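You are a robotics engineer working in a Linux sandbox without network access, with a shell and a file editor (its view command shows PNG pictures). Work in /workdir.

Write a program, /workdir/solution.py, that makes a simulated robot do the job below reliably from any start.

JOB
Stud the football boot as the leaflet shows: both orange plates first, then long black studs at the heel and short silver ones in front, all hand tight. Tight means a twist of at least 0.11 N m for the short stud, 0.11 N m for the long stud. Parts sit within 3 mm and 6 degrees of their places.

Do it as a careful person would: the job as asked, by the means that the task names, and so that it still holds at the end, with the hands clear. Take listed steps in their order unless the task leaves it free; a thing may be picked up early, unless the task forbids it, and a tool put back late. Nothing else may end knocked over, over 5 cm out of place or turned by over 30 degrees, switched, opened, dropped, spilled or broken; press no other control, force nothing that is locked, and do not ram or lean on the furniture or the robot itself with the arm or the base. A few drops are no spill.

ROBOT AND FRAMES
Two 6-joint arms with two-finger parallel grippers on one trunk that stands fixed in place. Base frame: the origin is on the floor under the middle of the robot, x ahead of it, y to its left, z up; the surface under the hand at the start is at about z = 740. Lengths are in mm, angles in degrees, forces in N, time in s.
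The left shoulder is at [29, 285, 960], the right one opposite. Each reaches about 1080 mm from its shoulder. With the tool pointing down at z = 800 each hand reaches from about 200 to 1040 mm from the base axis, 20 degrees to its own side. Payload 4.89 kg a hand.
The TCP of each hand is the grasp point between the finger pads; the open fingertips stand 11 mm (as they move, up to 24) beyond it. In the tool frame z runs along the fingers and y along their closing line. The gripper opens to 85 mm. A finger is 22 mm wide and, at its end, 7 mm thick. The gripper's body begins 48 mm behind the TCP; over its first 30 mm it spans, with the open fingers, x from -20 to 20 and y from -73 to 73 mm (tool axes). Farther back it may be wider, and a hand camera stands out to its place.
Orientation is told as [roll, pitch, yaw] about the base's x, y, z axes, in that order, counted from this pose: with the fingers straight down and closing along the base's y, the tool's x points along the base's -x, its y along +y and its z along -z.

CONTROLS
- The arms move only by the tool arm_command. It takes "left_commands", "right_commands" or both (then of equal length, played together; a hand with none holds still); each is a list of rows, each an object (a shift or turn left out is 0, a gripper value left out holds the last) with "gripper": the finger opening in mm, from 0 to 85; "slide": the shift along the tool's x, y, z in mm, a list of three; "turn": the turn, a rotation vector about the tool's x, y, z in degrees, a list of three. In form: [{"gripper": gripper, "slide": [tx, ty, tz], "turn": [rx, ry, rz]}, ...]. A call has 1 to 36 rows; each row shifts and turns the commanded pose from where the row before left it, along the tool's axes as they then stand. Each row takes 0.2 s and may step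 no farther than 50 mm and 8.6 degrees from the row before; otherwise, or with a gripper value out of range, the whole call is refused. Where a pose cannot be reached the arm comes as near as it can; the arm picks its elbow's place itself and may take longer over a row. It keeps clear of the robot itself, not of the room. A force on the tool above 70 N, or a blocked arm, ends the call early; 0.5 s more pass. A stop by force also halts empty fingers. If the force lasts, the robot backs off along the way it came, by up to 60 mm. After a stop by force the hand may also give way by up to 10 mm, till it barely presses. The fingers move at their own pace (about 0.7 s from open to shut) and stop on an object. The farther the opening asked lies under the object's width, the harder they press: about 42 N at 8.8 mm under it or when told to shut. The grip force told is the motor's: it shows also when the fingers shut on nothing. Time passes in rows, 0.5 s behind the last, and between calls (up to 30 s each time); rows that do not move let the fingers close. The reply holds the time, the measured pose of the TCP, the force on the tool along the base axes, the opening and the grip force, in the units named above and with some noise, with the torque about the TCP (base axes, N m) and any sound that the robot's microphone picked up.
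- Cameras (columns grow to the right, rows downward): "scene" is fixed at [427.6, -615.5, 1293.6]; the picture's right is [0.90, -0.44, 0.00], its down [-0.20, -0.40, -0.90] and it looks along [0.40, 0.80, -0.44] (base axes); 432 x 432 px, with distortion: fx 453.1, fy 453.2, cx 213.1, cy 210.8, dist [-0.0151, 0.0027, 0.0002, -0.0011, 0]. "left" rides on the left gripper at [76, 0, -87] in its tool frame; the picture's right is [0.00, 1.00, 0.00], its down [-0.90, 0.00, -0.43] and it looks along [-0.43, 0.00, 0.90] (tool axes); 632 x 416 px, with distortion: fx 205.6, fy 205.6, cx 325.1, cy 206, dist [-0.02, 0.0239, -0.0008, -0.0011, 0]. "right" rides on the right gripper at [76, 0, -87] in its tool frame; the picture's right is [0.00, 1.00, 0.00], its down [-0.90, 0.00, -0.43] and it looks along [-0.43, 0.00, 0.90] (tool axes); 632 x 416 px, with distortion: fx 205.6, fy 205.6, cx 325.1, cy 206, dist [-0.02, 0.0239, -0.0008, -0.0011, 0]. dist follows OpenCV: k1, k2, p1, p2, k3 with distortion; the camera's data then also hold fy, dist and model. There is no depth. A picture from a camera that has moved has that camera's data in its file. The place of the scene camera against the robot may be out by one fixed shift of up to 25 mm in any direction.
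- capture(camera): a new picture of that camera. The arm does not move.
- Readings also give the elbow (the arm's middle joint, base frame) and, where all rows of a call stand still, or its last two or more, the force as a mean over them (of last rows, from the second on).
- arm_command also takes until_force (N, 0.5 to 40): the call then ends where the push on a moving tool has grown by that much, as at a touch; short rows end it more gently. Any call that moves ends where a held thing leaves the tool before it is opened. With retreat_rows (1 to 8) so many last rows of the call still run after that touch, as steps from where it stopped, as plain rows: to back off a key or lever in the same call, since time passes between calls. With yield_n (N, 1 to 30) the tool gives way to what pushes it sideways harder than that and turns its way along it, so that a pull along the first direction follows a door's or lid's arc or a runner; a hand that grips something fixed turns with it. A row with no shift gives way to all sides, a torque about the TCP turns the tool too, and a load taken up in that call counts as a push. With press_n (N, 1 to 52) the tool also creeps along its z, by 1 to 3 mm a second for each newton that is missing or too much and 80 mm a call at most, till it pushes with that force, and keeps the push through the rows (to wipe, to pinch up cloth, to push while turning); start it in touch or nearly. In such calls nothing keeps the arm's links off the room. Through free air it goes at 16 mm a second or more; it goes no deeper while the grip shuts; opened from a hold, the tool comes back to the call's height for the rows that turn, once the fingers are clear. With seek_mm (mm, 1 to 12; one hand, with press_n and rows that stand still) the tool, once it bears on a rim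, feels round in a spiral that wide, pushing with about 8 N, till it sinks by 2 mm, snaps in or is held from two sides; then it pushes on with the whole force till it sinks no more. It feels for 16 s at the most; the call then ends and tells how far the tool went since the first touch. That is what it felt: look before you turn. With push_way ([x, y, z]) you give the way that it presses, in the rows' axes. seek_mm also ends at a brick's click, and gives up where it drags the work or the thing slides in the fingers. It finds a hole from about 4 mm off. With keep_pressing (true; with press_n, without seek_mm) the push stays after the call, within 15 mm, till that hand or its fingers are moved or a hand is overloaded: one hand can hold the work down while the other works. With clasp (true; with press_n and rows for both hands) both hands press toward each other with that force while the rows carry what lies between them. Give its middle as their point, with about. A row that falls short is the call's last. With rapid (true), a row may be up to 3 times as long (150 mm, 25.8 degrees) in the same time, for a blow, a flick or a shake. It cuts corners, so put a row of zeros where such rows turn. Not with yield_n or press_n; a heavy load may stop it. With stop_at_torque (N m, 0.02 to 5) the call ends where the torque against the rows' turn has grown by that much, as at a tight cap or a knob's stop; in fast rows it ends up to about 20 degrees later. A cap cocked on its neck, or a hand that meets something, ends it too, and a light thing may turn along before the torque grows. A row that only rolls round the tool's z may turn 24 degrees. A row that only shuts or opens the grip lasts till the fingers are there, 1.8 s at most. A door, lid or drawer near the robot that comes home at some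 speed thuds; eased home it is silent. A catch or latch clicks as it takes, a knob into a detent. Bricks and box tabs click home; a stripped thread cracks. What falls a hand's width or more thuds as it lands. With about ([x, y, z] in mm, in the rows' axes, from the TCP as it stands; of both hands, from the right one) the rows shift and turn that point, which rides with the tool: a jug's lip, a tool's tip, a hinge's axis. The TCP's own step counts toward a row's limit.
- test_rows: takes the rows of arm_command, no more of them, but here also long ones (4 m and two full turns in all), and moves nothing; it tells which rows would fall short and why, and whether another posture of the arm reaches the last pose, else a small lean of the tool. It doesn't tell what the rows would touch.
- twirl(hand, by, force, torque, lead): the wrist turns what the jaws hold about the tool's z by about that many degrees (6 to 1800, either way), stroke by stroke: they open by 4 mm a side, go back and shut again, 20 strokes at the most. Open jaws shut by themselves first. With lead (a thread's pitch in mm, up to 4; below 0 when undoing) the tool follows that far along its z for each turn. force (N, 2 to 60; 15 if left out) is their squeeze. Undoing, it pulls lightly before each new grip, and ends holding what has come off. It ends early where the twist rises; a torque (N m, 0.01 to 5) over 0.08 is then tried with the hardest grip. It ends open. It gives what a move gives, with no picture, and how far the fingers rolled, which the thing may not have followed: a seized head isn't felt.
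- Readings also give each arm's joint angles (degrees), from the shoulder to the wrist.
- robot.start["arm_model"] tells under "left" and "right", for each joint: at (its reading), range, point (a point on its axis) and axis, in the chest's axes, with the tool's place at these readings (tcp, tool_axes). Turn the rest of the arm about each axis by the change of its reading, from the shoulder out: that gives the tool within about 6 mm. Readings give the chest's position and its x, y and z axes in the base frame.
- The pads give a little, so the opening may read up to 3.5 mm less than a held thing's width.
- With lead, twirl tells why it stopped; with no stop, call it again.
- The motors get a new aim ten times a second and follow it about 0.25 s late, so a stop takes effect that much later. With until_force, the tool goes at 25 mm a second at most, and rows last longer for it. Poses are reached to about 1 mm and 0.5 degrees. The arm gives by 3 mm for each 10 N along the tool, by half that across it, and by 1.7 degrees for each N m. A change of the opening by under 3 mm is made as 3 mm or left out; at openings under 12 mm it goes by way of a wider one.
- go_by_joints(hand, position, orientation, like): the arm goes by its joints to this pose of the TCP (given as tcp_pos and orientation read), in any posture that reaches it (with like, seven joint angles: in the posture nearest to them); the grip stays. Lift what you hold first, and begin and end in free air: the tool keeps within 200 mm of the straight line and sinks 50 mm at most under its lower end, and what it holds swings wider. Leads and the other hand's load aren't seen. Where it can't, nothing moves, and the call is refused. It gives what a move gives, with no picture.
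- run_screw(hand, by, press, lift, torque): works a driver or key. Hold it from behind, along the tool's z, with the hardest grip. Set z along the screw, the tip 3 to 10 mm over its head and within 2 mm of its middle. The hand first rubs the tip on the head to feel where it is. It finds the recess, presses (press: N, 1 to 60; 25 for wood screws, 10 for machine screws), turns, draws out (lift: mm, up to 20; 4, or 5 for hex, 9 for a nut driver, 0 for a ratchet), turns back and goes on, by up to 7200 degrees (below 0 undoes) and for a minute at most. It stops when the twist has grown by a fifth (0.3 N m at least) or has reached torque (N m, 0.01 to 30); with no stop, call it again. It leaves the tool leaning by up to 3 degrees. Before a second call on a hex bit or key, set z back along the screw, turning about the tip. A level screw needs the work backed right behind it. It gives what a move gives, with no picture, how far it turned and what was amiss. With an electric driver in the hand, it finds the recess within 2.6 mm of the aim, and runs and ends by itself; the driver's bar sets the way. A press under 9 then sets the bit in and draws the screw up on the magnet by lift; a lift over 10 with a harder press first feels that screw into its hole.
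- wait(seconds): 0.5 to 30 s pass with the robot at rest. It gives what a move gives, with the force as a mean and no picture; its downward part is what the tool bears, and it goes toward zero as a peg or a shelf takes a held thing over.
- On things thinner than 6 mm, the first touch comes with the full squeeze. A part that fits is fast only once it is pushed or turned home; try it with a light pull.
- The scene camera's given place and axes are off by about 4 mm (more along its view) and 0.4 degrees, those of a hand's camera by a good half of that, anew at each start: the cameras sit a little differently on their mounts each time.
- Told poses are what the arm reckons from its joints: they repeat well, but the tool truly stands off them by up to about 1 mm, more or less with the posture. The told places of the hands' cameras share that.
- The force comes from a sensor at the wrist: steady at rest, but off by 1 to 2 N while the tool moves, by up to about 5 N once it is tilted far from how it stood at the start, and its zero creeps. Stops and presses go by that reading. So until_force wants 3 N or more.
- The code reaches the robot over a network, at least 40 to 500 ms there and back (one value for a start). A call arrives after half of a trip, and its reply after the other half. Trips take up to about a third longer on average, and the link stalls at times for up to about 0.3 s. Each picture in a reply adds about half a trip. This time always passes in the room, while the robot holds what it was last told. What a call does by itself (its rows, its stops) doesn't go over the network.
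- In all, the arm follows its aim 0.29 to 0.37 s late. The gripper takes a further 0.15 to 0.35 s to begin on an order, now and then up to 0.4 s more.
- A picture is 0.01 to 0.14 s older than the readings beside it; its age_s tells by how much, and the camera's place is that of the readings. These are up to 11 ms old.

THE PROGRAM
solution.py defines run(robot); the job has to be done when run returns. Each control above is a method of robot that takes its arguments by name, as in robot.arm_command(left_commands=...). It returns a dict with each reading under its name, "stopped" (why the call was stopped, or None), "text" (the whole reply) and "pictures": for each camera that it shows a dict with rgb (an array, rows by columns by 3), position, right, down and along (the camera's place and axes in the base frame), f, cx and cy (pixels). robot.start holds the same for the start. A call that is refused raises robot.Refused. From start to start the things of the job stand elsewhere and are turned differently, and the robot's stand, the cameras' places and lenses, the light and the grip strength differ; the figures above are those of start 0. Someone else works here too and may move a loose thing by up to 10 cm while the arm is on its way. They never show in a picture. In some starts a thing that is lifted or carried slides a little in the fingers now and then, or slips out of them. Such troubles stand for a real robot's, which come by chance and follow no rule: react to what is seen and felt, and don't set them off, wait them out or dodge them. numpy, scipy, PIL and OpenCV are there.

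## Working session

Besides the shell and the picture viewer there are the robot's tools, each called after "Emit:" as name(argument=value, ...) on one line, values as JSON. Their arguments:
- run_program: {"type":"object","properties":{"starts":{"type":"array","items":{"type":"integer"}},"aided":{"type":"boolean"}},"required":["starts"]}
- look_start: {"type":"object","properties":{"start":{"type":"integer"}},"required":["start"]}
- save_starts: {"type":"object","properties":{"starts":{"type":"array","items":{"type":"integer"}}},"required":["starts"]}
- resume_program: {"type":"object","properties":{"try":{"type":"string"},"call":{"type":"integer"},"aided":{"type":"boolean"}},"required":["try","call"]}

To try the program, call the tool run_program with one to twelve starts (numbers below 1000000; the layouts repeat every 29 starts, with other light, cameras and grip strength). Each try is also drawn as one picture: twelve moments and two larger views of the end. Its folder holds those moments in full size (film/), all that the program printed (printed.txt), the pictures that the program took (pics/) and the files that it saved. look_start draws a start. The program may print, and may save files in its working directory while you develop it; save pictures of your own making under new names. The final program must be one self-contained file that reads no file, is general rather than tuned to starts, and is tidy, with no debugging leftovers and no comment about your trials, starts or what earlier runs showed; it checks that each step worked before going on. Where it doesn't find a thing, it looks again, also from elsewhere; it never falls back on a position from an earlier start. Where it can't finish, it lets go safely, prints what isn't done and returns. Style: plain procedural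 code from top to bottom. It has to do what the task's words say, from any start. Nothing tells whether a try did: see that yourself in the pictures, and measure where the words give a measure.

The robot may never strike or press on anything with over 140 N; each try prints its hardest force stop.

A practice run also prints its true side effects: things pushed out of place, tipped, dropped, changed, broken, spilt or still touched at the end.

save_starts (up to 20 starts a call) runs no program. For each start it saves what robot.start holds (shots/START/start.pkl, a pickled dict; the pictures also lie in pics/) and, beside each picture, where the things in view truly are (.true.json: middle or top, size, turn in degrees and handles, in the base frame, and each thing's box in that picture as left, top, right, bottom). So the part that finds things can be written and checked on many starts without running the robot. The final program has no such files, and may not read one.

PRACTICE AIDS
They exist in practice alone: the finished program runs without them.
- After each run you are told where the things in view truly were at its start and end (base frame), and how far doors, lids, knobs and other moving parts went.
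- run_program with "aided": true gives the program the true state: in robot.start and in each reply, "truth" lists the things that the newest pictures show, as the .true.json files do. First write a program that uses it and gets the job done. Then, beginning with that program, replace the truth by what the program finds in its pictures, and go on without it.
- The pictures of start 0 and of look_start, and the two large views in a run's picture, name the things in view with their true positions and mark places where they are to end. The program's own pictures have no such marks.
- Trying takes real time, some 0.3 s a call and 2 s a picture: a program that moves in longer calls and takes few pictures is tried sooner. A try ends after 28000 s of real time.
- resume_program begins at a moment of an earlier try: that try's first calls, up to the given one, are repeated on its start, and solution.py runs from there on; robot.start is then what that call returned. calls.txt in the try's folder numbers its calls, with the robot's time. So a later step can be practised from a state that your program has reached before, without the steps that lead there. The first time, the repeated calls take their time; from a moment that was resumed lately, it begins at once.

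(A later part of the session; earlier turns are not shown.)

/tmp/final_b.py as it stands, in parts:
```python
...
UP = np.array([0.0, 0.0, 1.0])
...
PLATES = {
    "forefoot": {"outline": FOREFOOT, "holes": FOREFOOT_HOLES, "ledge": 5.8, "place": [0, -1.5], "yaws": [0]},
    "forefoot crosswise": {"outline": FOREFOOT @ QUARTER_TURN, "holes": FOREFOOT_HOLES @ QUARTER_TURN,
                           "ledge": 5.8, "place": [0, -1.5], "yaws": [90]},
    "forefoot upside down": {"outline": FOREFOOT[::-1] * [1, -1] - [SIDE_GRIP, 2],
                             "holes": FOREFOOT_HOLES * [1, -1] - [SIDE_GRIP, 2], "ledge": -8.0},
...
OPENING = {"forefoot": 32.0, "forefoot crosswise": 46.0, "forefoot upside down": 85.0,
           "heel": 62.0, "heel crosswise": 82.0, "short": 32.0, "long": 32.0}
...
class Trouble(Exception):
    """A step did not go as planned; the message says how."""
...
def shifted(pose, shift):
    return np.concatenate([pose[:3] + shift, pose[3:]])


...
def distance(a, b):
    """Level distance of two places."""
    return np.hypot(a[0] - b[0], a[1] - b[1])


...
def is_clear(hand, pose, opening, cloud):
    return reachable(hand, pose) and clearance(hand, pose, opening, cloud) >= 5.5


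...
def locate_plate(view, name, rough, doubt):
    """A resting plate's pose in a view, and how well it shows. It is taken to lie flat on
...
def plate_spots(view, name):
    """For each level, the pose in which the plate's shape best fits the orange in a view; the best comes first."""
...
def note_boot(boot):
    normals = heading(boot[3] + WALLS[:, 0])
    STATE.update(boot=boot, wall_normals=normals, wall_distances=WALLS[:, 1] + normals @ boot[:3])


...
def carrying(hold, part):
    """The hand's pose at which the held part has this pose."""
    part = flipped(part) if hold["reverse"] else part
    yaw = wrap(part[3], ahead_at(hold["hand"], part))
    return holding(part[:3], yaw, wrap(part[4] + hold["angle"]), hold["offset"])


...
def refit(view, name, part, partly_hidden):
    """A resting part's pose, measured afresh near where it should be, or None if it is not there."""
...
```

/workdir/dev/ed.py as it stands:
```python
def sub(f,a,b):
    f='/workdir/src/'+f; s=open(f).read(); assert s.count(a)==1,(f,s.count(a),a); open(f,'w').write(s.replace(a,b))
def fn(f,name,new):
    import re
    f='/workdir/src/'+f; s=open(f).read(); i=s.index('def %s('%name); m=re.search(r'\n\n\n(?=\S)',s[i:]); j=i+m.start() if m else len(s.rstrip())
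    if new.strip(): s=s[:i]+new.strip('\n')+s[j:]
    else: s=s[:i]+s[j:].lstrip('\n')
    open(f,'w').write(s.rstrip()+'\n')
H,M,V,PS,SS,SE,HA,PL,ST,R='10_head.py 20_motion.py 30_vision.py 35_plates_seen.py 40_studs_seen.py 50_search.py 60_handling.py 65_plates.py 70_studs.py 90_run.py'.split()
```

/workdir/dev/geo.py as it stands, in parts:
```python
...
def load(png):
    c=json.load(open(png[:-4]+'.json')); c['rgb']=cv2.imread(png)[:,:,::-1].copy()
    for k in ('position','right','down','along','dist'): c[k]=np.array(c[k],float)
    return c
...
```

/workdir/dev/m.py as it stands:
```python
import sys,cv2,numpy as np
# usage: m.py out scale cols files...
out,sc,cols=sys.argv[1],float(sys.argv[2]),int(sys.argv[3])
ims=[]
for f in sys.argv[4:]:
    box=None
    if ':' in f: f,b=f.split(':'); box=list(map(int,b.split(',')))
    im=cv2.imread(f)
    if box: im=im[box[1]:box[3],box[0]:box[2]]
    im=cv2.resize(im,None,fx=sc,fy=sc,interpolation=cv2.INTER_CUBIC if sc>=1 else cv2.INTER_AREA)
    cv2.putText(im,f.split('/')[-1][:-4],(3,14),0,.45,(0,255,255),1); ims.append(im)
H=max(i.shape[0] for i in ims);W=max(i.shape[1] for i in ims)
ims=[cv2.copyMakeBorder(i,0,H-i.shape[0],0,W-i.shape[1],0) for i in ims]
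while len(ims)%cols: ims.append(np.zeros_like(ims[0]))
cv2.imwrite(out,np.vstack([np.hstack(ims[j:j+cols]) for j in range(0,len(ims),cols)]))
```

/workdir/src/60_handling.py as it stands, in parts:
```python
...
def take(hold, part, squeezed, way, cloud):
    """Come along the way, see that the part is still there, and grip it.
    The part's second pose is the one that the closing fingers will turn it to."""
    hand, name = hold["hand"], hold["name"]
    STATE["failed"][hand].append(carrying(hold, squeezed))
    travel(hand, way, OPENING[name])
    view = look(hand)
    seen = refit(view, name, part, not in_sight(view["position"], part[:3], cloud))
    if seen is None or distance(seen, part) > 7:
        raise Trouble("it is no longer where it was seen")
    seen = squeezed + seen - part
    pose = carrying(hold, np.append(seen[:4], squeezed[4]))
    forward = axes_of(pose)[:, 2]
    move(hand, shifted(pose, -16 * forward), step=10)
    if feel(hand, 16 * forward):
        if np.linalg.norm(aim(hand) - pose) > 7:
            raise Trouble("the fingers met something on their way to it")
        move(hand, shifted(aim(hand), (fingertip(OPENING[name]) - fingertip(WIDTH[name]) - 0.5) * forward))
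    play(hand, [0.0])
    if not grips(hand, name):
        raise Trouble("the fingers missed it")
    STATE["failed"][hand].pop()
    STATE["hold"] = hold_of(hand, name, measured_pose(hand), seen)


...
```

View /workdir/v/a.png

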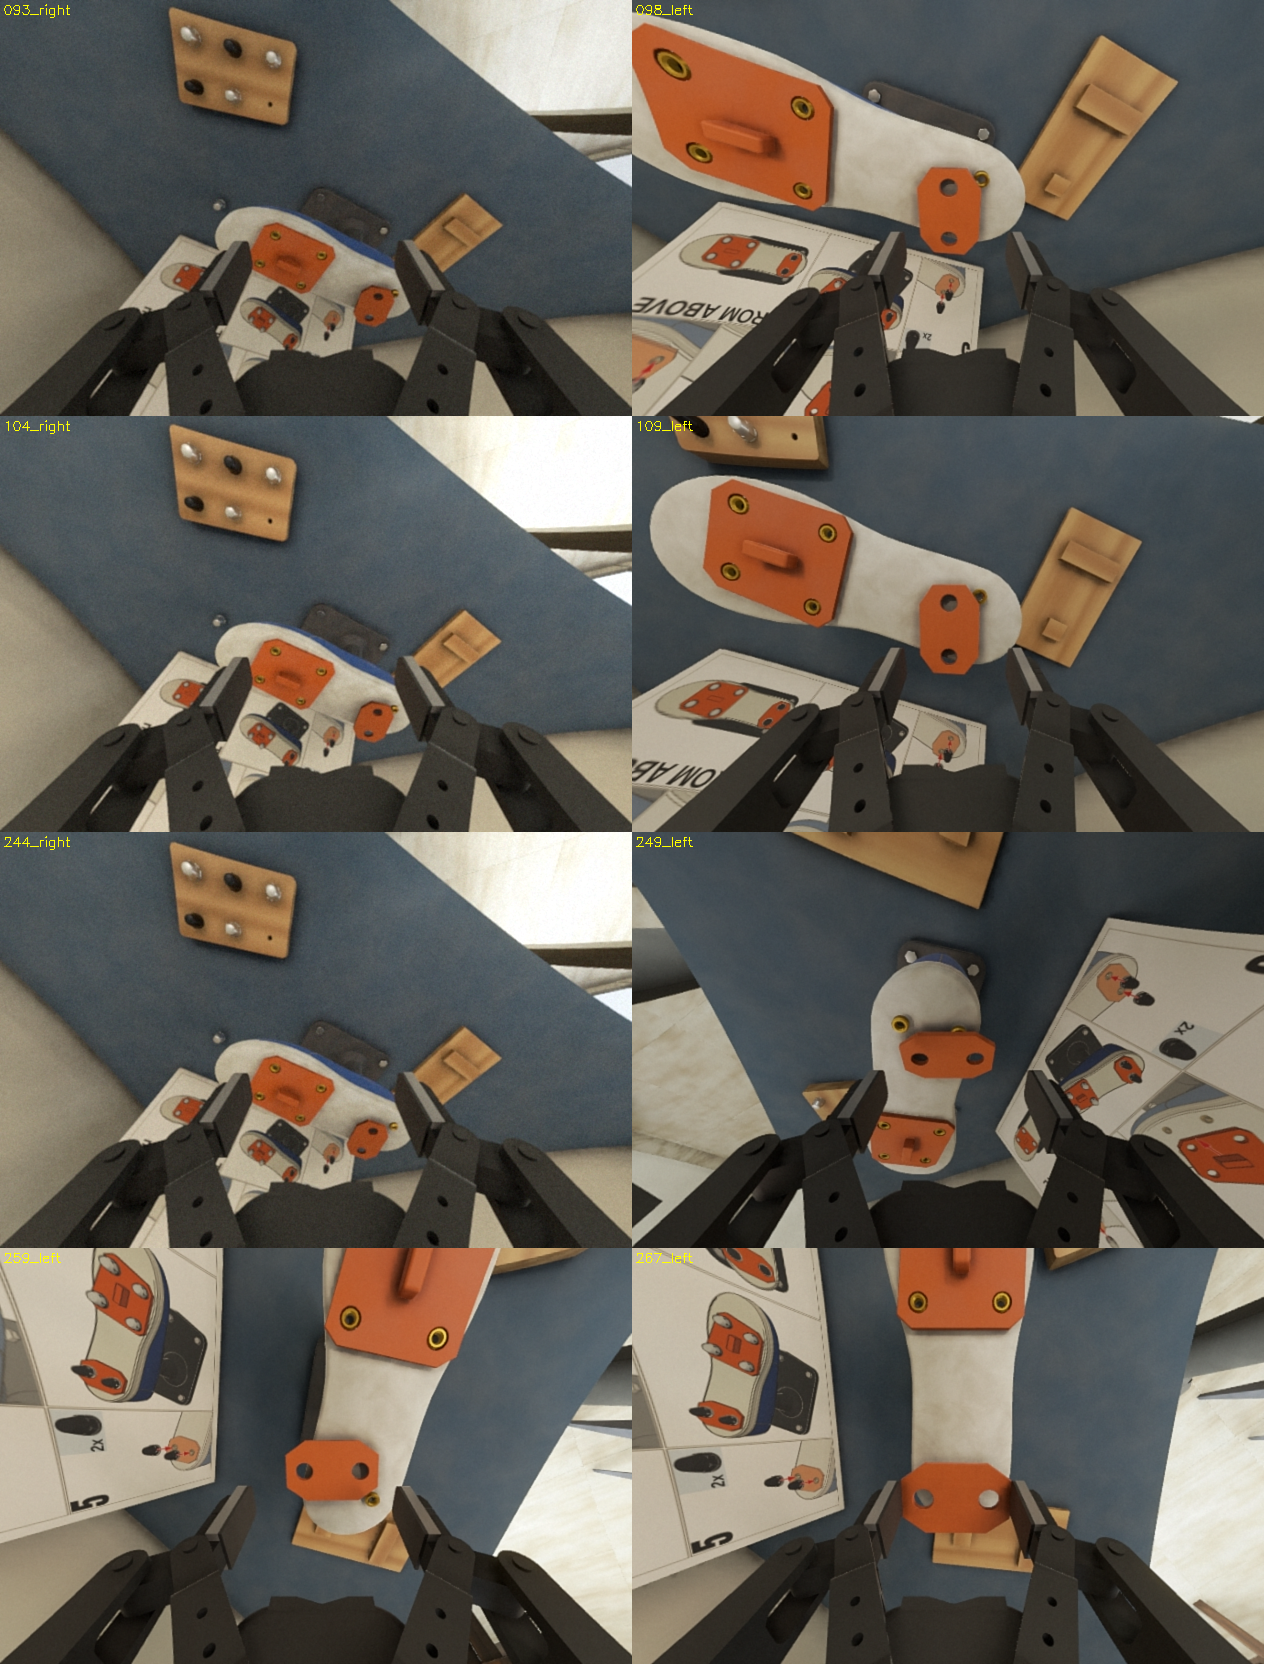

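```bash
cd /workdir; cat src/30_vision.py; head -30 dev/map.py; sed -n 84,112p runs/049_start195/calls.txt
```

```text
# ---------------------------------------------------------------- pictures

def as_view(picture, hand):
    """A hand camera's picture with its corrected place, and the hand's pose."""
    axes = measured_axes(hand)
    return {"rgb": picture["rgb"].astype(np.float32) + 4,
            "position": reading(hand, "tcp_pos") + axes @ STATE["mount"][hand],
            "axes": np.array([picture["right"], picture["down"], picture["along"]]),
            "focal": np.array([picture["f"], picture.get("fy", picture["f"])]),
            "centre": np.array([picture["cx"], picture["cy"]]),
            "dist": np.array(picture.get("dist", np.zeros(5)), float),
            "hand": hand, "tcp": reading(hand, "tcp_pos"), "tool": axes,
            "opening": float(reading(hand, "finger_gap"))}


def look(hand):
    return as_view(STATE["robot"].capture(camera=hand)["pictures"][hand], hand)


def project(view, points):
    local = (points - view["position"]) @ view["axes"].T
    depth = np.maximum(local[..., 2], 5.0)
    x, y = np.clip(local[..., 0] / depth, -2.5, 2.5), np.clip(local[..., 1] / depth, -2.5, 2.5)
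    k1, k2, p1, p2, k3 = view["dist"]
    r = x * x + y * y
    radial = 1 + r * (k1 + r * (k2 + r * k3))
    return np.stack([x * radial + 2 * p1 * x * y + p2 * (r + 2 * x * x),
                     y * radial + p1 * (r + 2 * y * y) + 2 * p2 * x * y], -1) * view["focal"] + view["centre"]


def on_level(view, pixels, z):
    """Where the rays of these pixels meet the height z."""
    matrix = np.vstack([np.column_stack([np.diag(view["focal"]), view["centre"]]), [0, 0, 1]])
    flat = cv2.undistortPoints(np.array(pixels, float).reshape(-1, 1, 2), matrix, view["dist"])[:, 0]
    rays = at_height(flat, 1.0) @ view["axes"]
    return view["position"] + rays * ((z - view["position"][2]) / np.minimum(rays[:, 2:], -0.05))


def sample(image, pixels):
    if image.ndim == 3:
        return np.stack([sample(image[..., k], pixels) for k in range(image.shape[2])], -1)
    return map_coordinates(image, [pixels[..., 1], pixels[..., 0]], order=1, cval=0.0)


def blur(image, sigma):
    return cv2.GaussianBlur(image, (0, 0), sigma)


def cover(view, mask, points):
    """Clear the mask where the convex hull of the points shows."""
    cv2.fillConvexPoly(mask, cv2.convexHull(project(view, points).round().astype(np.int32)), 0)


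def past_hand(view):
    """1 where the camera sees past its own hand."""
    mask = np.ones(view["rgb"].shape[:2], np.float32)
    for corners in box_corners(hand_boxes(view["opening"])[:5]):
        for side in (1, -1):
            cover(view, mask, view["tcp"] + (corners * [1, side, 1]) @ view["tool"].T)
    return cv2.erode(mask, np.ones((3, 3), np.uint8))


def past_boot(view):
    """1 where the camera sees past its own hand and the boot."""
    mask = past_hand(view)
    cover(view, mask, on_boot(boot_points()))
    return cv2.erode(mask, np.ones((5, 5), np.uint8))


def from_above(view, image, z, step, overhang=0):
    """The image laid out over the table at this height, and the points of its cells."""
    across, along_boot = np.meshgrid(np.arange(TABLE_FRONT - overhang, TABLE_BACK, step), np.arange(-560, 500, step))
    points = on_boot(np.column_stack([along_boot.ravel(), across.ravel(), np.full(across.size, z)]))
    points = points.reshape(*across.shape, 3)
    pixels = project(view, points).astype(np.float32)
    return cv2.remap(image, pixels[..., 0], pixels[..., 1], cv2.INTER_LINEAR), points


def tints(view):
    """How much redder than green, and greener than blue, each pixel is."""
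    logs = np.log(blur(view["rgb"], 0.6) + 4)
    return logs[..., 0] - logs[..., 1], logs[..., 1] - logs[..., 2]


def calibrate_camera(hand, picture):
    """Find where the camera sits on the hand, from the pale rims of the open fingers."""
    STATE["mount"][hand] = (picture["position"] - reading(hand, "tcp_pos")) @ measured_axes(hand)
    view = as_view(picture, hand)
    inner, outer = view["opening"] / 2 + 1.7, view["opening"] / 2 + 6.9
    back, front = fingertip(view["opening"]) - 37.2, fingertip(view["opening"]) - 2.7
    edges = [(y, z, out, 0) for z in np.linspace(back + 3, front - 4, 10) for y, out in ((inner, -0.6), (outer, 0.6))]
    edges += [(y, back, 0, -0.6) for y in np.linspace(inner + 1, outer - 1, 6)]
    edges += [(y, front, 0, 1.0) for y in np.linspace(inner + 1, outer - 1, 3)]
    points = np.array([[11, side * y, z] for y, z, _, _ in edges for side in (1, -1)])
    normals = np.array([[0, side * dy, dz] for _, _, dy, dz in edges for side in (1, -1)])
    light = np.sqrt(blur(view["rgb"].mean(2), 0.6))

    def score(shifts):
        pale, dark = (sample(light, project(view, view["tcp"] + (p - shifts[:, None]) @ view["tool"].T))
                      for p in (points - normals, points + normals))
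        return np.clip(pale - dark, -1, 1.5).mean(1)

    STATE["mount"][hand] += climb(score, [0, 0, 0], [1, 1, 1], reach=9)[0]


# ---------------------------------------------------------------- finding the boot

def brass_spots(view):
    """Pixel centres of small yellow spots on a pale ground."""
    rgb = view["rgb"]
    yellow = blur(np.log(rgb[..., 1] / rgb[..., 2]), 0.7)
    ground = cv2.medianBlur(np.clip(rgb, 1, 255).astype(np.uint8), 41).astype(np.float32)
    extra = yellow - np.log(ground[..., 1] / ground[..., 2])
    pale = (ground.min(2) > 0.6 * ground.max(2)) & (ground.min(2) > 70)
    mask = cv2.morphologyEx(((extra > 0.3) & pale).astype(np.uint8), cv2.MORPH_CLOSE, np.ones((3, 3), np.uint8))
    outlines = cv2.findContours(mask, cv2.RETR_EXTERNAL, cv2.CHAIN_APPROX_NONE)[0]
    moments = [cv2.moments(cv2.convexHull(outline)) for outline in outlines]
    return np.array([[m["m10"] / m["m00"], m["m01"] / m["m00"]] for m in moments if 4 < m["m00"] < 900]).reshape(-1, 2)


def match_pattern(pattern, spots, tolerance):
    """The frame [x, y, 0, yaw] that lays the most points of a flat pattern on spots, and their number."""
    frames = []
    for i, j in itertools.permutations(range(len(spots)), 2):
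        for a, b in itertools.combinations(range(len(pattern)), 2):
            seen, known = spots[j, :2] - spots[i, :2], pattern[b] - pattern[a]
            if abs(np.hypot(*seen) - np.hypot(*known)) < tolerance:
                yaw = wrap(bearing(seen) - bearing(known))
                middle = placed(at_height((pattern[[a]] + pattern[[b]]) / 2, 0), [0, 0, 0, yaw, 0])[0]
                frames.append(np.append((spots[i, :2] + spots[j, :2]) / 2 - middle[:2], [0, yaw, 0]))
    if not frames:
        return None, 0
    misses = np.linalg.norm(placed(at_height(pattern, 0), frames)[:, :, None, :2] - spots[:, :2], axis=3).min(2)
    best = np.minimum(misses / tolerance, 1).sum(1).argmin()
    return frames[best], int((misses[best] < tolerance).sum())


def fit_sockets(views, boot):
    """Refine the boot's pose on the outlines of its bare brass sockets, as seen from several sides.
    Also gives what is left of the error in the camera's place, which turns with the hand,
    and how well the sockets show."""
    rim = circle(1.0, 20)
    middles = at_height(SOCKETS, SOLE + PLATE_THICKNESS / 2)
    blues = [np.log(blur(view["rgb"][..., 2], 0.7)) for view in views]
    shown = [sample(past_hand(view), project(view, placed(middles, boot)[:, None] + 9 * rim)).min(1) for view in views]

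    def score(rows):
        total = -0.002 * (rows[:, 5:] ** 2).sum(1)
        for view, blue, weight in zip(views, blues, shown):
            centres = (placed(middles, rows[:, :5]) - (rows[:, 5:] @ view["tool"].T[:2])[:, None])[:, :, None]
            slant = (centres - view["position"]) * [1, 1, 0] / (view["position"][2] - centres[..., 2:])
            outline = centres + 5.3 * rim + 1.6 * slant * np.tanh(4 * (slant * rim).sum(-1, keepdims=True))
            inside, outside = project(view, outline - 0.9 * rim), project(view, outline + 0.9 * rim)
            total += np.tanh(sample(blue, outside) - sample(blue, inside)).mean(2) @ weight / max(np.sum(shown), 6)
        return total

    row = climb(score, np.append(boot, [0, 0]), [1.2, 1.2, 0, 0.6, 0, 0, 0], reach=4, halvings=2)[0]
    row, quality = climb(score, row, [0.5, 0.5, 0.5, 0.25, 0, 0.5, 0.5], halvings=3)
    log("   boot", r1(row, 2), r1(quality, 2), r1(np.sum(shown, 0)))
    return row[:5] * [1, 1, 0, 1, 0], row[5:], quality


def boot_in(view):
    """The boot's pose, if a view shows its pattern of sockets."""
    pixels = brass_spots(view)
    spots = on_level(view, pixels, SOLE + 3) if len(pixels) else np.zeros((0, 3))
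    spots = spots[(spots[:, 0] > 400) & (np.hypot(spots[:, 0], spots[:, 1]) < 1150)]
    pose, count = match_pattern(SOCKETS, spots[:60], 5.0)
    return pose if count >= 5 else None
exec(open('/workdir/dev/t3.py').read())
exec(open('/workdir/dev/rake.py').read())
from multiprocessing import Pool
import time
log=lambda *a: None
def setup(bx,by):
    boot(0); b=np.array([bx,by,0,-90,0.]); note_boot(b)
    STATE.update(failed={h:[] for h in HANDS},boots={h:b for h in HANDS},overview={'hand':'right'},done=['forefoot','heel',2,3,4])
def cell(a):
    bx,by,x,y,yaw=a; setup(bx,by)
    on=-178<x<8 and abs(y)<58
    ground=STAND if on else TABLE
    p=on_boot([[x,y,ground+rest_height('short',98)]])[0]
    stud=np.array([*p,yaw,98.]); stud[:2]-=(stud_middle('short',stud)-stud[:3])[:2]
    cloud=fixed_cloud()
    if plan_stud('short',5,stud,ground,cloud,COARSE_GRID): return '#'
    if np.hypot(x+105,y)<38: return 'O'
    if plan_stud('short',5,stud,ground,cloud,FINE_GRID): return 'f'
    if rake_plan(p,ground,cloud,[(85,-42.5),(40,-20)]): return 'r'
    if rake_plan(p,ground,cloud,[(0,10),(85,52)]): return 'o'
    return '.'
if __name__=='__main__':
    bx,by=map(float,sys.argv[1:3]); xs=list(range(-160,121,40)); ys=[155,135,105,75,45,15,-15,-45]
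    yaws=(10,100) 
    pool=Pool(2); print('     '+''.join('%5d'%x for x in xs))
    for y in ys:
        r=pool.map(cell,[(bx,by,x,y,yaw) for x in xs for yaw in yaws],1)
        print('%5d'%y+''.join('   '+''.join(r[i*2:i*2+2]) for i in range(len(xs))),flush=True)
84 172.0 s arm_command
85 173.5 s arm_command
86 173.7 s capture
87 175.3 s arm_command
88 179.3 s arm_command
89 184.2 s arm_command
90 185.3 s arm_command
91 185.5 s capture
92 191.4 s arm_command
93 195.5 s arm_command
94 197.0 s arm_command
95 197.2 s capture
96 198.8 s arm_command
97 202.9 s arm_command
98 207.9 s arm_command
99 209.0 s arm_command
100 209.2 s capture
101 215.1 s arm_command
102 219.0 s arm_command
103 220.3 s arm_command
104 222.0 s arm_command
105 222.1 s capture
106 224.0 s arm_command
107 228.0 s arm_command
108 232.9 s arm_command
109 234.0 s arm_command
110 234.1 s capture
111 240.1 s arm_command
112 244.0 s arm_command
```

```bash
cd /workdir; sed -n 60,84p runs/049_start195/calls.txt | tr '\n' ';'; cat > /tmp/d4.py <<'P'
import sys, json, glob
src = "".join(open(f).read() for f in sorted(glob.glob('/workdir/src/*.py')))
exec(src)
np.set_printoptions(precision=1, suppress=True, linewidth=200)
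def r1(v, n=1): return np.round(np.array(v, float), n).tolist()
log = print
b = np.array([834.8, 130, 0, -90, 0.]); note_boot(b)
def view_of(name, opening):
    j = json.load(open('/workdir/runs/049_start195/pics/%s.json' % name))
    rgb = cv2.imread('/workdir/runs/049_start195/pics/%s.png' % name)[..., ::-1]
    axes = np.array([j['right'], j['down'], j['along']])
    cam_in_tool = np.array([[0, 1, 0], [-0.9, 0, -0.43], [-0.43, 0, 0.9]]); cam_in_tool /= np.linalg.norm(cam_in_tool, axis=1)[:, None]
    tool = axes.T @ cam_in_tool
    pos = np.array(j['position'])
    return {"rgb": rgb.astype(np.float32) + 4, "position": pos, "axes": axes, "focal": np.array([j['f'], j['fy']]),
            "centre": np.array([j['cx'], j['cy']]), "dist": np.array(j['dist']), "hand": name.split('_')[1],
            "tcp": pos - tool @ [76, 0, -87], "tool": tool, "opening": opening}
if __name__ == '__main__':
    for a, c in (('093_right', '098_left'), ('104_right', '109_left'), ('244_right', '249_left'), ('255_right', '259_left')):
        v = view_of(a, 85)
        for rough in plate_spots(v, 'heel'):
            pose, q = locate_plate(v, 'heel', rough, 9)
            print(a, r1(pose), q)
            if q > 0.12: break
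        w = view_of(c, 62)
        print(c, r1(w['tcp']), refit(w, 'heel', pose * [1, 1, 1, 1, 0], False))
P
python3 /tmp/d4.py
```

```text
60 113.4 s arm_command;61 113.5 s capture;62 115.2 s arm_command;63 117.5 s arm_command;64 119.6 s arm_command;65 121.0 s arm_command;66 124.6 s arm_command;67 125.5 s arm_command;68 126.5 s arm_command;69 128.2 s arm_command;70 132.1 s arm_command;71 137.1 s arm_command;72 138.2 s arm_command;73 138.3 s capture;74 144.4 s arm_command;75 148.3 s arm_command;76 149.8 s arm_command;77 150.0 s capture;78 151.7 s arm_command;79 155.7 s arm_command;80 160.7 s arm_command;81 161.9 s arm_command;82 162.1 s capture;83 168.1 s arm_command;84 172.0 s arm_command;   plate heel [852.8, 264.0, 890.0, 20.0, 0.0] [857.6, 267.6, 889.4, 16.1, 4.0] 0.21
093_right [856.8, 267.0, 890.0, 17.4, 0.0] 0.2064769
   plate heel [856.8, 267.0, 890.0, 17.4, 0.0] [849.0, 258.1, 895.4, 17.8, 2.5] 0.25
   refit heel [-7.41, -8.81, 5.0, 0.38, 0.0] 0.25
098_left [853.9, 265.6, 942.7] [849.4 258.2 895.   17.8   0. ]
   plate heel [852.8, 264.0, 890.0, 20.0, 0.0] [858.2, 268.5, 888.5, 14.8, 6.0] 0.21
104_right [856.4, 267.0, 890.0, 16.8, 0.0] 0.21015681
   plate heel [856.4, 267.0, 890.0, 16.8, 0.0] [848.8, 258.1, 896.1, 17.6, 3.0] 0.27
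   refit heel [-7.12, -8.91, 5.0, 0.75, 0.0] 0.27
109_left [864.4, 269.1, 943.7] [849.2 258.1 895.   17.5   0. ]
   plate heel [856.8, 258.0, 890.0, 20.0, 0.0] [862.8, 262.1, 889.5, 10.0, 2.0] 0.21
244_right [862.0, 261.8, 890.0, 11.0, 0.0] 0.20674665
   plate heel [862.0, 261.8, 890.0, 11.0, 0.0] [871.0, 259.7, 896.2, 14.2, -12.5] 0.08
   refit heel [9.0, -2.06, 6.25, 3.25, -12.5] 0.08
249_left [859.0, 261.4, 939.7] None
   plate heel [856.8, 258.0, 890.0, 20.0, 0.0] [863.4, 262.9, 888.8, 10.2, 1.5] 0.21
255_right [862.0, 261.6, 890.0, 11.0, 0.0] 0.20527919
   plate heel [862.0, 261.6, 890.0, 11.0, 0.0] [855.1, 253.9, 895.0, 12.2, -1.0] 0.27
   refit heel [-6.94, -7.69, 5.0, 0.75, 0.0] 0.27
259_left [858.1, 261.4, 939.3] [855.1 253.9 895.   11.8   0. ]
```

```bash
cd /workdir; ls runs/049_start202/pics | grep png | tr '\n' ' ' | cut -c1-2500; echo; ls runs/049_start202; tail -5 runs/049_start202/calls.txt
```

```text
000_left.png 000_right.png 000_scene.png 005_left.png 009_left.png 012_left.png 016_left.png 020_left.png 026_right.png 030_right.png 033_right.png 037_right.png 042_left.png 049_left.png 058_left.png 067_left.png 071_left.png 077_left.png 086_left.png 095_left.png 100_right.png 106_right.png 111_right.png 117_right.png 189_right.png 195_right.png 199_right.png 205_right.png 313_right.png 319_right.png 323_right.png 329_right.png 393_right.png 398_right.png 403_right.png 408_right.png 477_right.png 482_right.png 486_right.png 493_left.png 557_right.png 562_right.png 566_right.png 572_right.png 586_right.png 591_right.png 595_right.png 602_right.png 615_right.png 620_right.png 624_right.png 630_right.png 644_right.png 649_right.png 653_right.png 659_right.png 672_right.png 677_right.png 681_right.png 686_right.png 702_right.png 707_right.png 711_right.png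 717_right.png 732_right.png 737_right.png 741_right.png 747_left.png 768_right.png 773_right.png 777_right.png 782_left.png 

calls.txt
film
film.png
pics
printed.txt
solution.py
771 1612.7 s arm_command
772 1613.8 s arm_command
773 1614.8 s arm_command
774 1616.2 s arm_command
775 1621.9 s arm_command
```

```bash
cd /workdir; P=runs/049_start202/pics; python3 dev/m.py v/a.png 0.7 3 $P/557_right.png $P/566_right.png $P/572_right.png $P/586_right.png $P/595_right.png $P/602_right.png $P/615_right.png $P/624_right.png $P/630_right.png $P/644_right.png $P/653_right.png $P/659_right.png $P/672_right.png $P/681_right.png $P/686_right.png $P/702_right.png $P/711_right.png $P/717_right.png $P/732_right.png $P/741_right.png $P/747_left.png
```

```text
(no output)
```

View /workdir/v/a.png

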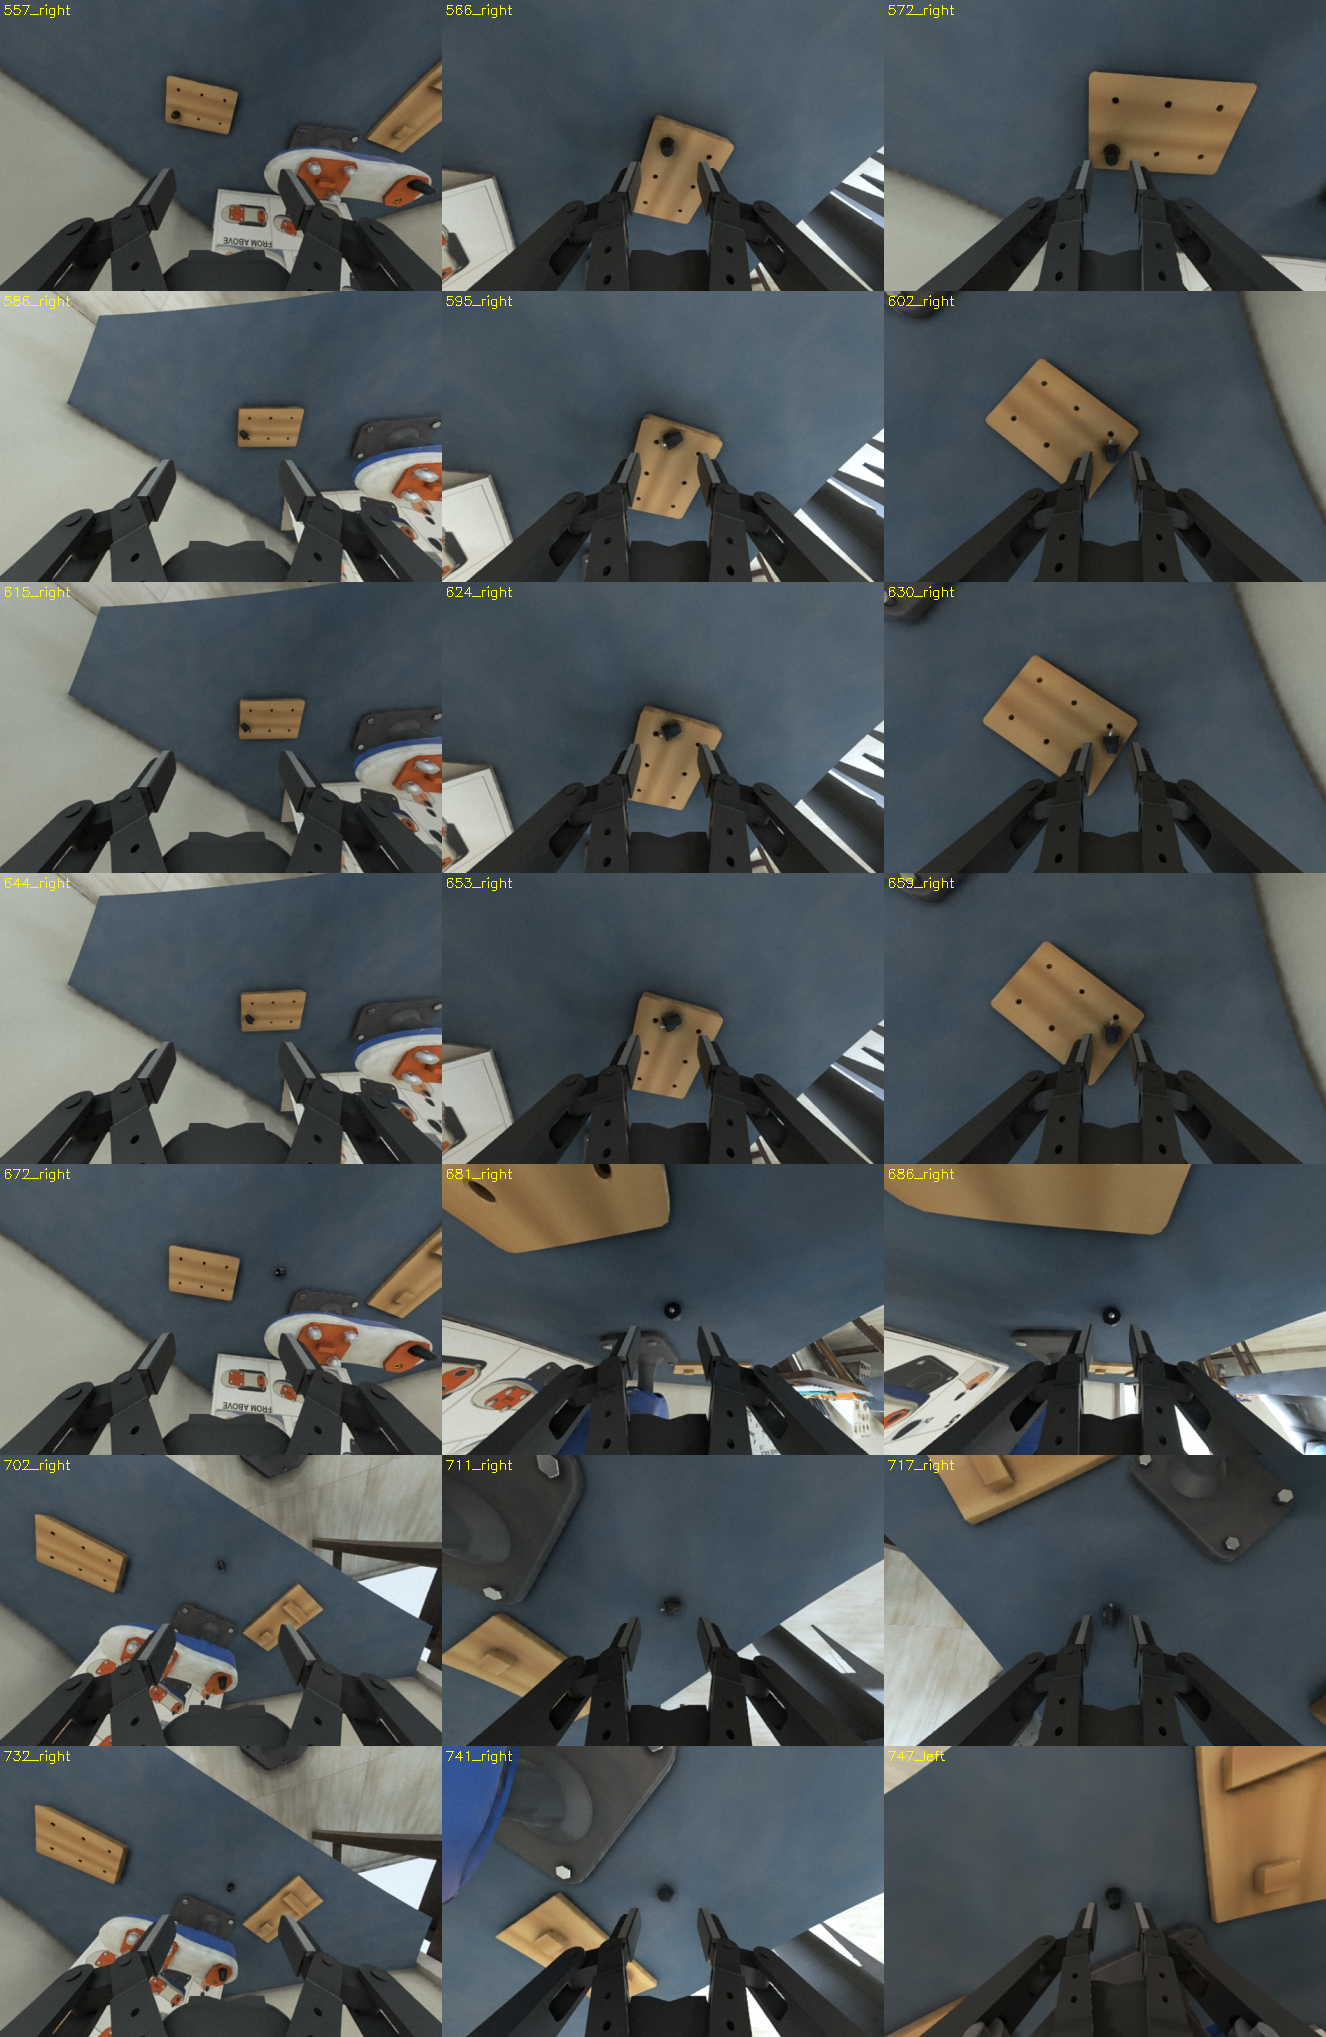

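```bash
cd /workdir; python3 - <<'P'
exec(open('dev/ed.py').read())
sub(HA, '''    if seen is None or distance(seen, part) > 7:
        raise Trouble("it is no longer where it was seen")
    seen = squeezed + seen - part
    pose = carrying(hold, np.append(seen[:4], squeezed[4]))
''', '''    if seen is None or distance(seen, part) > (20 if name in PLATES else 7):
        raise Trouble("it is no longer where it was seen")
    seen = squeezed + seen - part
    pose = carrying(hold, np.append(seen[:4], squeezed[4]))
    if distance(seen, squeezed) > 7 and not is_clear(hand, shifted(pose, 1.5 * UP), OPENING[name], cloud):
        raise Trouble("there is no room for the hand where it lies")
''')
P
./mkh.sh 836 129 "['forefoot']" 2 300
```

```text
(no output)
```

Emit:
resume_program(try="049_start195", call=73)

```text
start 195: the program ran to its end; ended at 250 s after 55 calls; force stops 0; side effects: none; picture: runs/050_start195/film.png
truly, at the start (base frame, mm): forefoot plate middle [729.0, 417.0, 768.0], turned -96.0 degrees; heel plate middle [831.0, 407.0, 762.0], turned -96.0 degrees; short stud middle [656.0, -1.0, 765.0], turned -72.0 degrees; short stud middle [687.0, -96.0, 765.0], turned -72.0 degrees; short stud middle [905.0, -3.0, 750.0], turned 153.0 degrees; short stud middle [723.0, -32.0, 765.0], turned -72.0 degrees; long stud middle [672.0, -49.0, 768.0], turned -72.0 degrees; long stud middle [738.0, -80.0, 768.0], turned -72.0 degrees; stud holder middle [697.0, -41.0, 750.0], turned -72.0 degrees
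truly, at the end (base frame, mm): forefoot plate middle [836.0, 129.0, 898.0], turned -90.0 degrees; heel plate middle [838.0, 273.0, 893.0], turned -90.0 degrees; short stud middle [656.0, -1.0, 765.0], turned -72.0 degrees; short stud middle [687.0, -96.0, 765.0], turned -72.0 degrees; short stud middle [905.0, -3.0, 750.0], turned 153.0 degrees; short stud middle [723.0, -32.0, 765.0], turned -72.0 degrees; long stud middle [672.0, -49.0, 768.0], turned -72.0 degrees; long stud middle [738.0, -80.0, 768.0], turned -72.0 degrees; plate rest middle [774.0, 413.0, 750.0], turned -96.0 degrees; boot leaflet middle [1109.0, 158.0, 873.0], turned -90.0 degrees; stud holder middle [697.0, -41.0, 750.0], turned -72.0 degrees
The heel plate: the fingers missed it.
The heel plate: the fingers missed it.
Backing off: the arm fell short.
dev limit
```

```bash
cd /workdir; cut -c1-210 runs/050_start195/log.txt | head -100
```

```text
#1 t139.9 l n1  [420.5, 546.5, 1150.7] [0.1, 0.0, 0.0] F [0.0, -0.1, -0.1] T [0.02, 0.01, 0.01] g 85.2 0.0 
#2 capture left
#3 t145.1 r n21  [420.0, -546.6, 1149.8] [0.1, -0.2, 0.0] F [0.2, 0.4, -0.3] T [-0.06, 0.04, 0.0] g 85.2 0.0 
#4 t146.0 r n1  [419.9, -546.5, 1149.7] [0.0, -0.2, 0.0] F [0.4, 0.2, -0.2] T [-0.03, 0.06, -0.01] g 85.2 0.0 
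#5 capture right
#6 t149.6 l n13  [775.1, 438.5, 998.9] [-0.1, 0.0, 12.2] F [-0.1, -0.5, -0.2] T [0.07, -0.02, 0.01] g 85.2 0.0 
#7 t150.8 l n2  [776.5, 439.1, 1000.8] [-0.1, -0.1, 12.2] F [-0.3, 0.4, -0.3] T [-0.04, -0.06, 0.01] g 85.2 0.0 
#8 capture left
   plate heel [850.0, 259.0, 890.0, 10.0, 0.0] [852.6, 255.0, 888.0, 21.0, 5.0] 0.19
   seated? [20.25, -13.12, -24.38, 17.0, 0.0] 0.03
   seated? [20.25, -13.12, -24.38, 17.0, 0.0] 0.03
   plan {'hand': 'left', 'name': 'heel', 'reverse': np.False_, 'offset': array([ 0. ,  0. , 22.7]), 'angle': np.float64(0.0)} [851.3, 256.8, 890.0, 15.2, 0.0]
#9 t154.5 l n8  [852.1, 257.0, 965.3] [0.2, 0.1, 15.2] F [-0.2, -0.2, 0.0] T [0.03, -0.03, 0.01] g 85.2 0.0 
#10 t155.8 l n1  [852.1, 257.1, 965.3] [0.1, 0.1, 15.2] F [-0.3, -0.1, 0.0] T [0.01, -0.04, 0.01] g 62.0 0.1 
#11 t157.4 l n4  [852.1, 256.7, 942.8] [0.1, 0.2, 15.2] F [-0.1, 0.3, 0.8] T [-0.03, -0.02, 0.02] g 62.0 0.0 
#12 capture left
   plate heel [851.3, 256.8, 890.0, 15.2, 0.0] [848.5, 259.9, 894.2, 17.8, 2.0] 0.25
   refit heel [-3.09, 3.09, 5.0, 2.5, 0.0] 0.25
#13 t158.9 l n2  [848.8, 260.2, 934.5] [0.1, 0.1, 17.9] F [0.3, -0.1, 0.3] T [0.03, 0.03, 0.01] g 62.0 0.0 
#14 t161.3 l n8 {'until_force': 4.0} [849.0, 259.7, 918.4] [0.2, 0.2, 17.8] F [-0.2, -0.1, 0.5] T [0.0, -0.05, 0.01] g 62.0 0.0 
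#15 t163.8 l n1  [848.9, 260.1, 919.2] [0.1, 0.0, 17.8] F [-0.6, -0.4, 3.9] T [-0.05, -0.01, 0.01] g 0.0 35.9 
TROUBLE The heel plate the fingers missed it
#16 t165.2 l n1  [848.8, 260.1, 919.5] [0.0, 0.0, 17.8] F [-0.5, 0.8, 4.7] T [-0.07, 0.01, 0.01] g 8.1 0.1 
#17 t166.9 l n5  [851.4, 257.2, 963.4] [0.0, 0.1, 15.2] F [0.0, -0.5, -0.2] T [0.06, 0.0, 0.0] g 8.1 0.0 
#18 t170.9 l n16  [419.9, 544.5, 1150.3] [0.0, 0.0, 0.2] F [-0.1, 0.1, -0.3] T [0.0, -0.03, 0.0] g 8.1 0.1 
#19 t175.8 r n21  [739.2, 122.5, 999.5] [0.0, 0.2, 29.7] F [-0.2, -0.5, 0.0] T [0.06, -0.03, 0.01] g 85.2 0.0 
#20 t176.9 r n2  [739.2, 122.4, 999.7] [0.1, 0.2, 29.7] F [-0.2, 0.1, 0.1] T [-0.02, -0.03, 0.0] g 85.2 0.1 
#21 capture right
   plate heel [858.0, 235.0, 890.0, 20.0, 0.0] [864.4, 240.8, 884.8, 15.8, 0.5] 0.18
   seated? [25.12, 3.75, -20.62, 19.5, 0.0] 0.04
   seated? [25.12, 3.75, -20.62, 19.5, 0.0] 0.04
   plan {'hand': 'left', 'name': 'heel', 'reverse': np.False_, 'offset': array([ 0. ,  0. , 22.7]), 'angle': np.float64(0.0)} [859.6, 236.8, 890.0, 16.1, 0.0]
#22 t183.2 r n21  [420.1, -547.0, 1149.7] [0.2, 0.2, 0.0] F [0.0, 0.5, 0.2] T [-0.07, 0.01, -0.01] g 85.2 0.0 
#23 t187.3 l n17  [859.0, 236.4, 963.4] [0.1, 0.0, 16.1] F [-0.3, 0.2, -0.2] T [-0.02, -0.06, 0.0] g 8.1 0.1 
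#24 t189.0 l n1  [859.0, 236.6, 963.6] [0.1, 0.0, 16.1] F [0.1, 0.2, 0.1] T [-0.02, 0.0, 0.0] g 62.0 0.1 
#25 t190.5 l n4  [859.1, 236.6, 942.3] [0.0, 0.0, 16.1] F [0.1, 0.8, 0.7] T [-0.11, 0.01, 0.01] g 62.0 0.0 
#26 capture left
   plate heel [859.6, 236.8, 890.0, 16.1, 0.0] [858.0, 235.2, 890.6, 16.8, 0.0] 0.25
   refit heel [-1.22, -1.5, 0.0, 0.62, 0.0] 0.25
#27 t192.3 l n3  [857.9, 234.7, 928.5] [0.0, -0.1, 16.6] F [-0.1, -0.1, 1.0] T [0.02, -0.03, 0.01] g 62.0 0.0 
#28 t194.6 l n8 {'until_force': 4.0} [857.9, 235.3, 913.4] [0.1, -0.1, 16.7] F [-0.1, -1.0, 2.6] T [0.14, 0.02, 0.03] g 62.0 0.6 
#29 t196.7 l n1  [859.2, 242.6, 925.7] [0.2, -0.6, 16.2] F [-0.9, 16.7, 24.2] T [-0.05, -0.08, -0.34] g 16.7 44.0 
TROUBLE The heel plate the fingers missed it
#30 t199.7 l n1  [860.9, 241.8, 935.4] [-0.9, -1.0, 15.5] F [-0.4, 0.2, 0.0] T [-0.03, -0.06, 0.01] g 23.6 0.0 
#31 t201.5 l n5  [857.4, 229.7, 942.2] [1.1, 1.0, 17.4] F [-0.1, -0.8, -0.7] T [0.11, -0.02, 0.0] g 23.6 0.1 
TROUBLE backing off the arm fell short
#32 t205.8 l n18  [420.7, 547.3, 1148.8] [0.0, -0.2, 0.0] F [0.5, -0.8, -0.2] T [0.13, 0.07, 0.0] g 23.6 0.0 
#33 t210.8 r n21  [739.7, 122.6, 999.5] [-0.1, 0.2, 29.8] F [-0.2, -0.2, 0.2] T [0.02, -0.04, -0.01] g 85.2 0.1 
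#34 t211.9 r n2  [739.2, 122.9, 1000.1] [-0.1, 0.2, 29.8] F [-0.4, -0.1, 0.1] T [0.01, -0.07, 0.0] g 85.2 0.0 
#35 capture right
   plate heel [866.0, 229.0, 890.0, -10.0, 0.0] [874.7, 236.8, 883.0, -11.9, 1.8] 0.17
   seated? [6.19, -3.94, -9.94, 5.25, 0.0] 0.03
   seated? [6.19, -3.94, -9.94, 5.25, 0.0] 0.03
   plan {'hand': 'left', 'name': 'heel', 'reverse': np.False_, 'offset': array([ 0. ,  0. , 22.7]), 'angle': np.float64(0.0)} [868.0, 231.5, 890.0, -8.9, 0.0]
#36 t218.0 r n21  [420.3, -546.3, 1149.4] [0.1, 0.1, 0.0] F [-0.2, 0.2, 0.1] T [-0.04, -0.03, -0.01] g 85.2 0.1 
#37 t222.3 l n17  [867.5, 230.1, 965.0] [-0.2, -0.2, -8.9] F [-0.4, 0.2, -0.2] T [-0.03, -0.06, 0.01] g 23.6 0.1 
#38 t224.0 l n1  [867.4, 230.2, 965.0] [-0.2, -0.2, -8.9] F [-0.2, 0.5, 0.0] T [-0.08, -0.03, 0.01] g 62.9 0.0 
#39 t225.5 l n4  [867.8, 231.2, 942.4] [-0.2, -0.1, -8.9] F [0.1, -0.9, 0.5] T [0.12, -0.01, 0.02] g 62.9 0.1 
#40 capture left
   plate heel [868.0, 231.5, 890.0, -8.9, 0.0] [866.3, 229.7, 890.8, -9.1, -1.0] 0.25
   refit heel [-1.31, -1.97, 0.0, -0.12, 0.0] 0.25
#41 t227.3 l n3  [866.4, 228.4, 928.7] [-0.2, -0.1, -8.9] F [-0.4, 0.0, 0.9] T [0.0, -0.06, 0.01] g 62.9 0.1 
#42 t229.8 l n8 {'until_force': 4.0} [866.3, 228.3, 912.6] [-0.2, -0.1, -8.9] F [0.0, 0.0, 0.8] T [0.0, -0.01, 0.01] g 62.9 0.0 
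#43 t231.7 l n1  [866.3, 228.2, 912.6] [-0.2, -0.1, -8.9] F [0.2, 0.1, 0.8] T [-0.01, 0.0, 0.01] g 44.0 43.7 
#44 t233.0 l n3  [866.3, 228.2, 922.9] [-0.2, 0.0, -8.9] F [-0.5, 0.2, -0.6] T [-0.03, -0.09, 0.0] g 44.0 44.3 
#45 t236.0 l n7  [837.8, 272.7, 964.8] [-0.2, -0.1, 0.0] F [0.2, -0.3, -0.1] T [0.04, 0.0, 0.01] g 44.0 43.5 
#46 t238.4 l n4  [837.6, 272.3, 942.8] [-0.2, -0.1, 0.0] F [-0.1, 0.1, 0.5] T [0.0, -0.03, 0.01] g 44.0 43.3 
#47 capture left
   held heel [0.0, 0.09, 0.09, 0.0, 0.38] 0.18
#48 t240.1 l n3  [837.6, 272.1, 921.3] [-0.2, -0.1, 0.0] F [-0.4, 0.0, 0.6] T [0.0, -0.08, 0.01] g 44.0 44.1 
#49 t241.2 l n2  [837.9, 272.8, 921.4] [-0.2, -0.1, 0.0] F [-0.2, 0.2, 0.4] T [-0.02, -0.04, 0.01] g 44.0 43.3 
#50 t243.4 l n7 {'until_force': 4.0} [838.3, 272.8, 912.6] [-0.2, -0.1, 0.0] F [0.0, 0.0, 1.0] T [0.02, -0.03, 0.01] g 44.0 44.2 STOP stopped in row 7 (left hand): the force on the tool changed by as much as wa
   touch True [0.44, -0.28, 0.0, -0.0, -0.0]
#51 t244.9 l n1  [838.3, 272.8, 912.6] [-0.2, -0.1, 0.0] F [-0.3, 0.0, 0.9] T [0.0, -0.07, 0.02] g 62.3 0.1 
#52 t247.1 l n7  [866.9, 273.2, 964.2] [-0.2, -0.1, 0.0] F [-0.3, 0.2, 0.4] T [-0.02, -0.05, 0.01] g 62.3 0.1 
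#53 t248.6 l n1  [867.7, 272.6, 964.6] [-0.2, -0.1, 0.0] F [0.0, 0.2, 0.2] T [-0.04, 0.0, 0.01] g 85.2 0.0 
#54 t249.7 l n2  [867.8, 272.4, 949.8] [-0.2, -0.1, 0.0] F [0.0, 0.1, 0.7] T [-0.02, -0.01, 0.01] g 85.2 0.1 
#55 capture left
   seated? [0.19, -0.28, 0.66, 0.25, 0.0] 0.23
END
```

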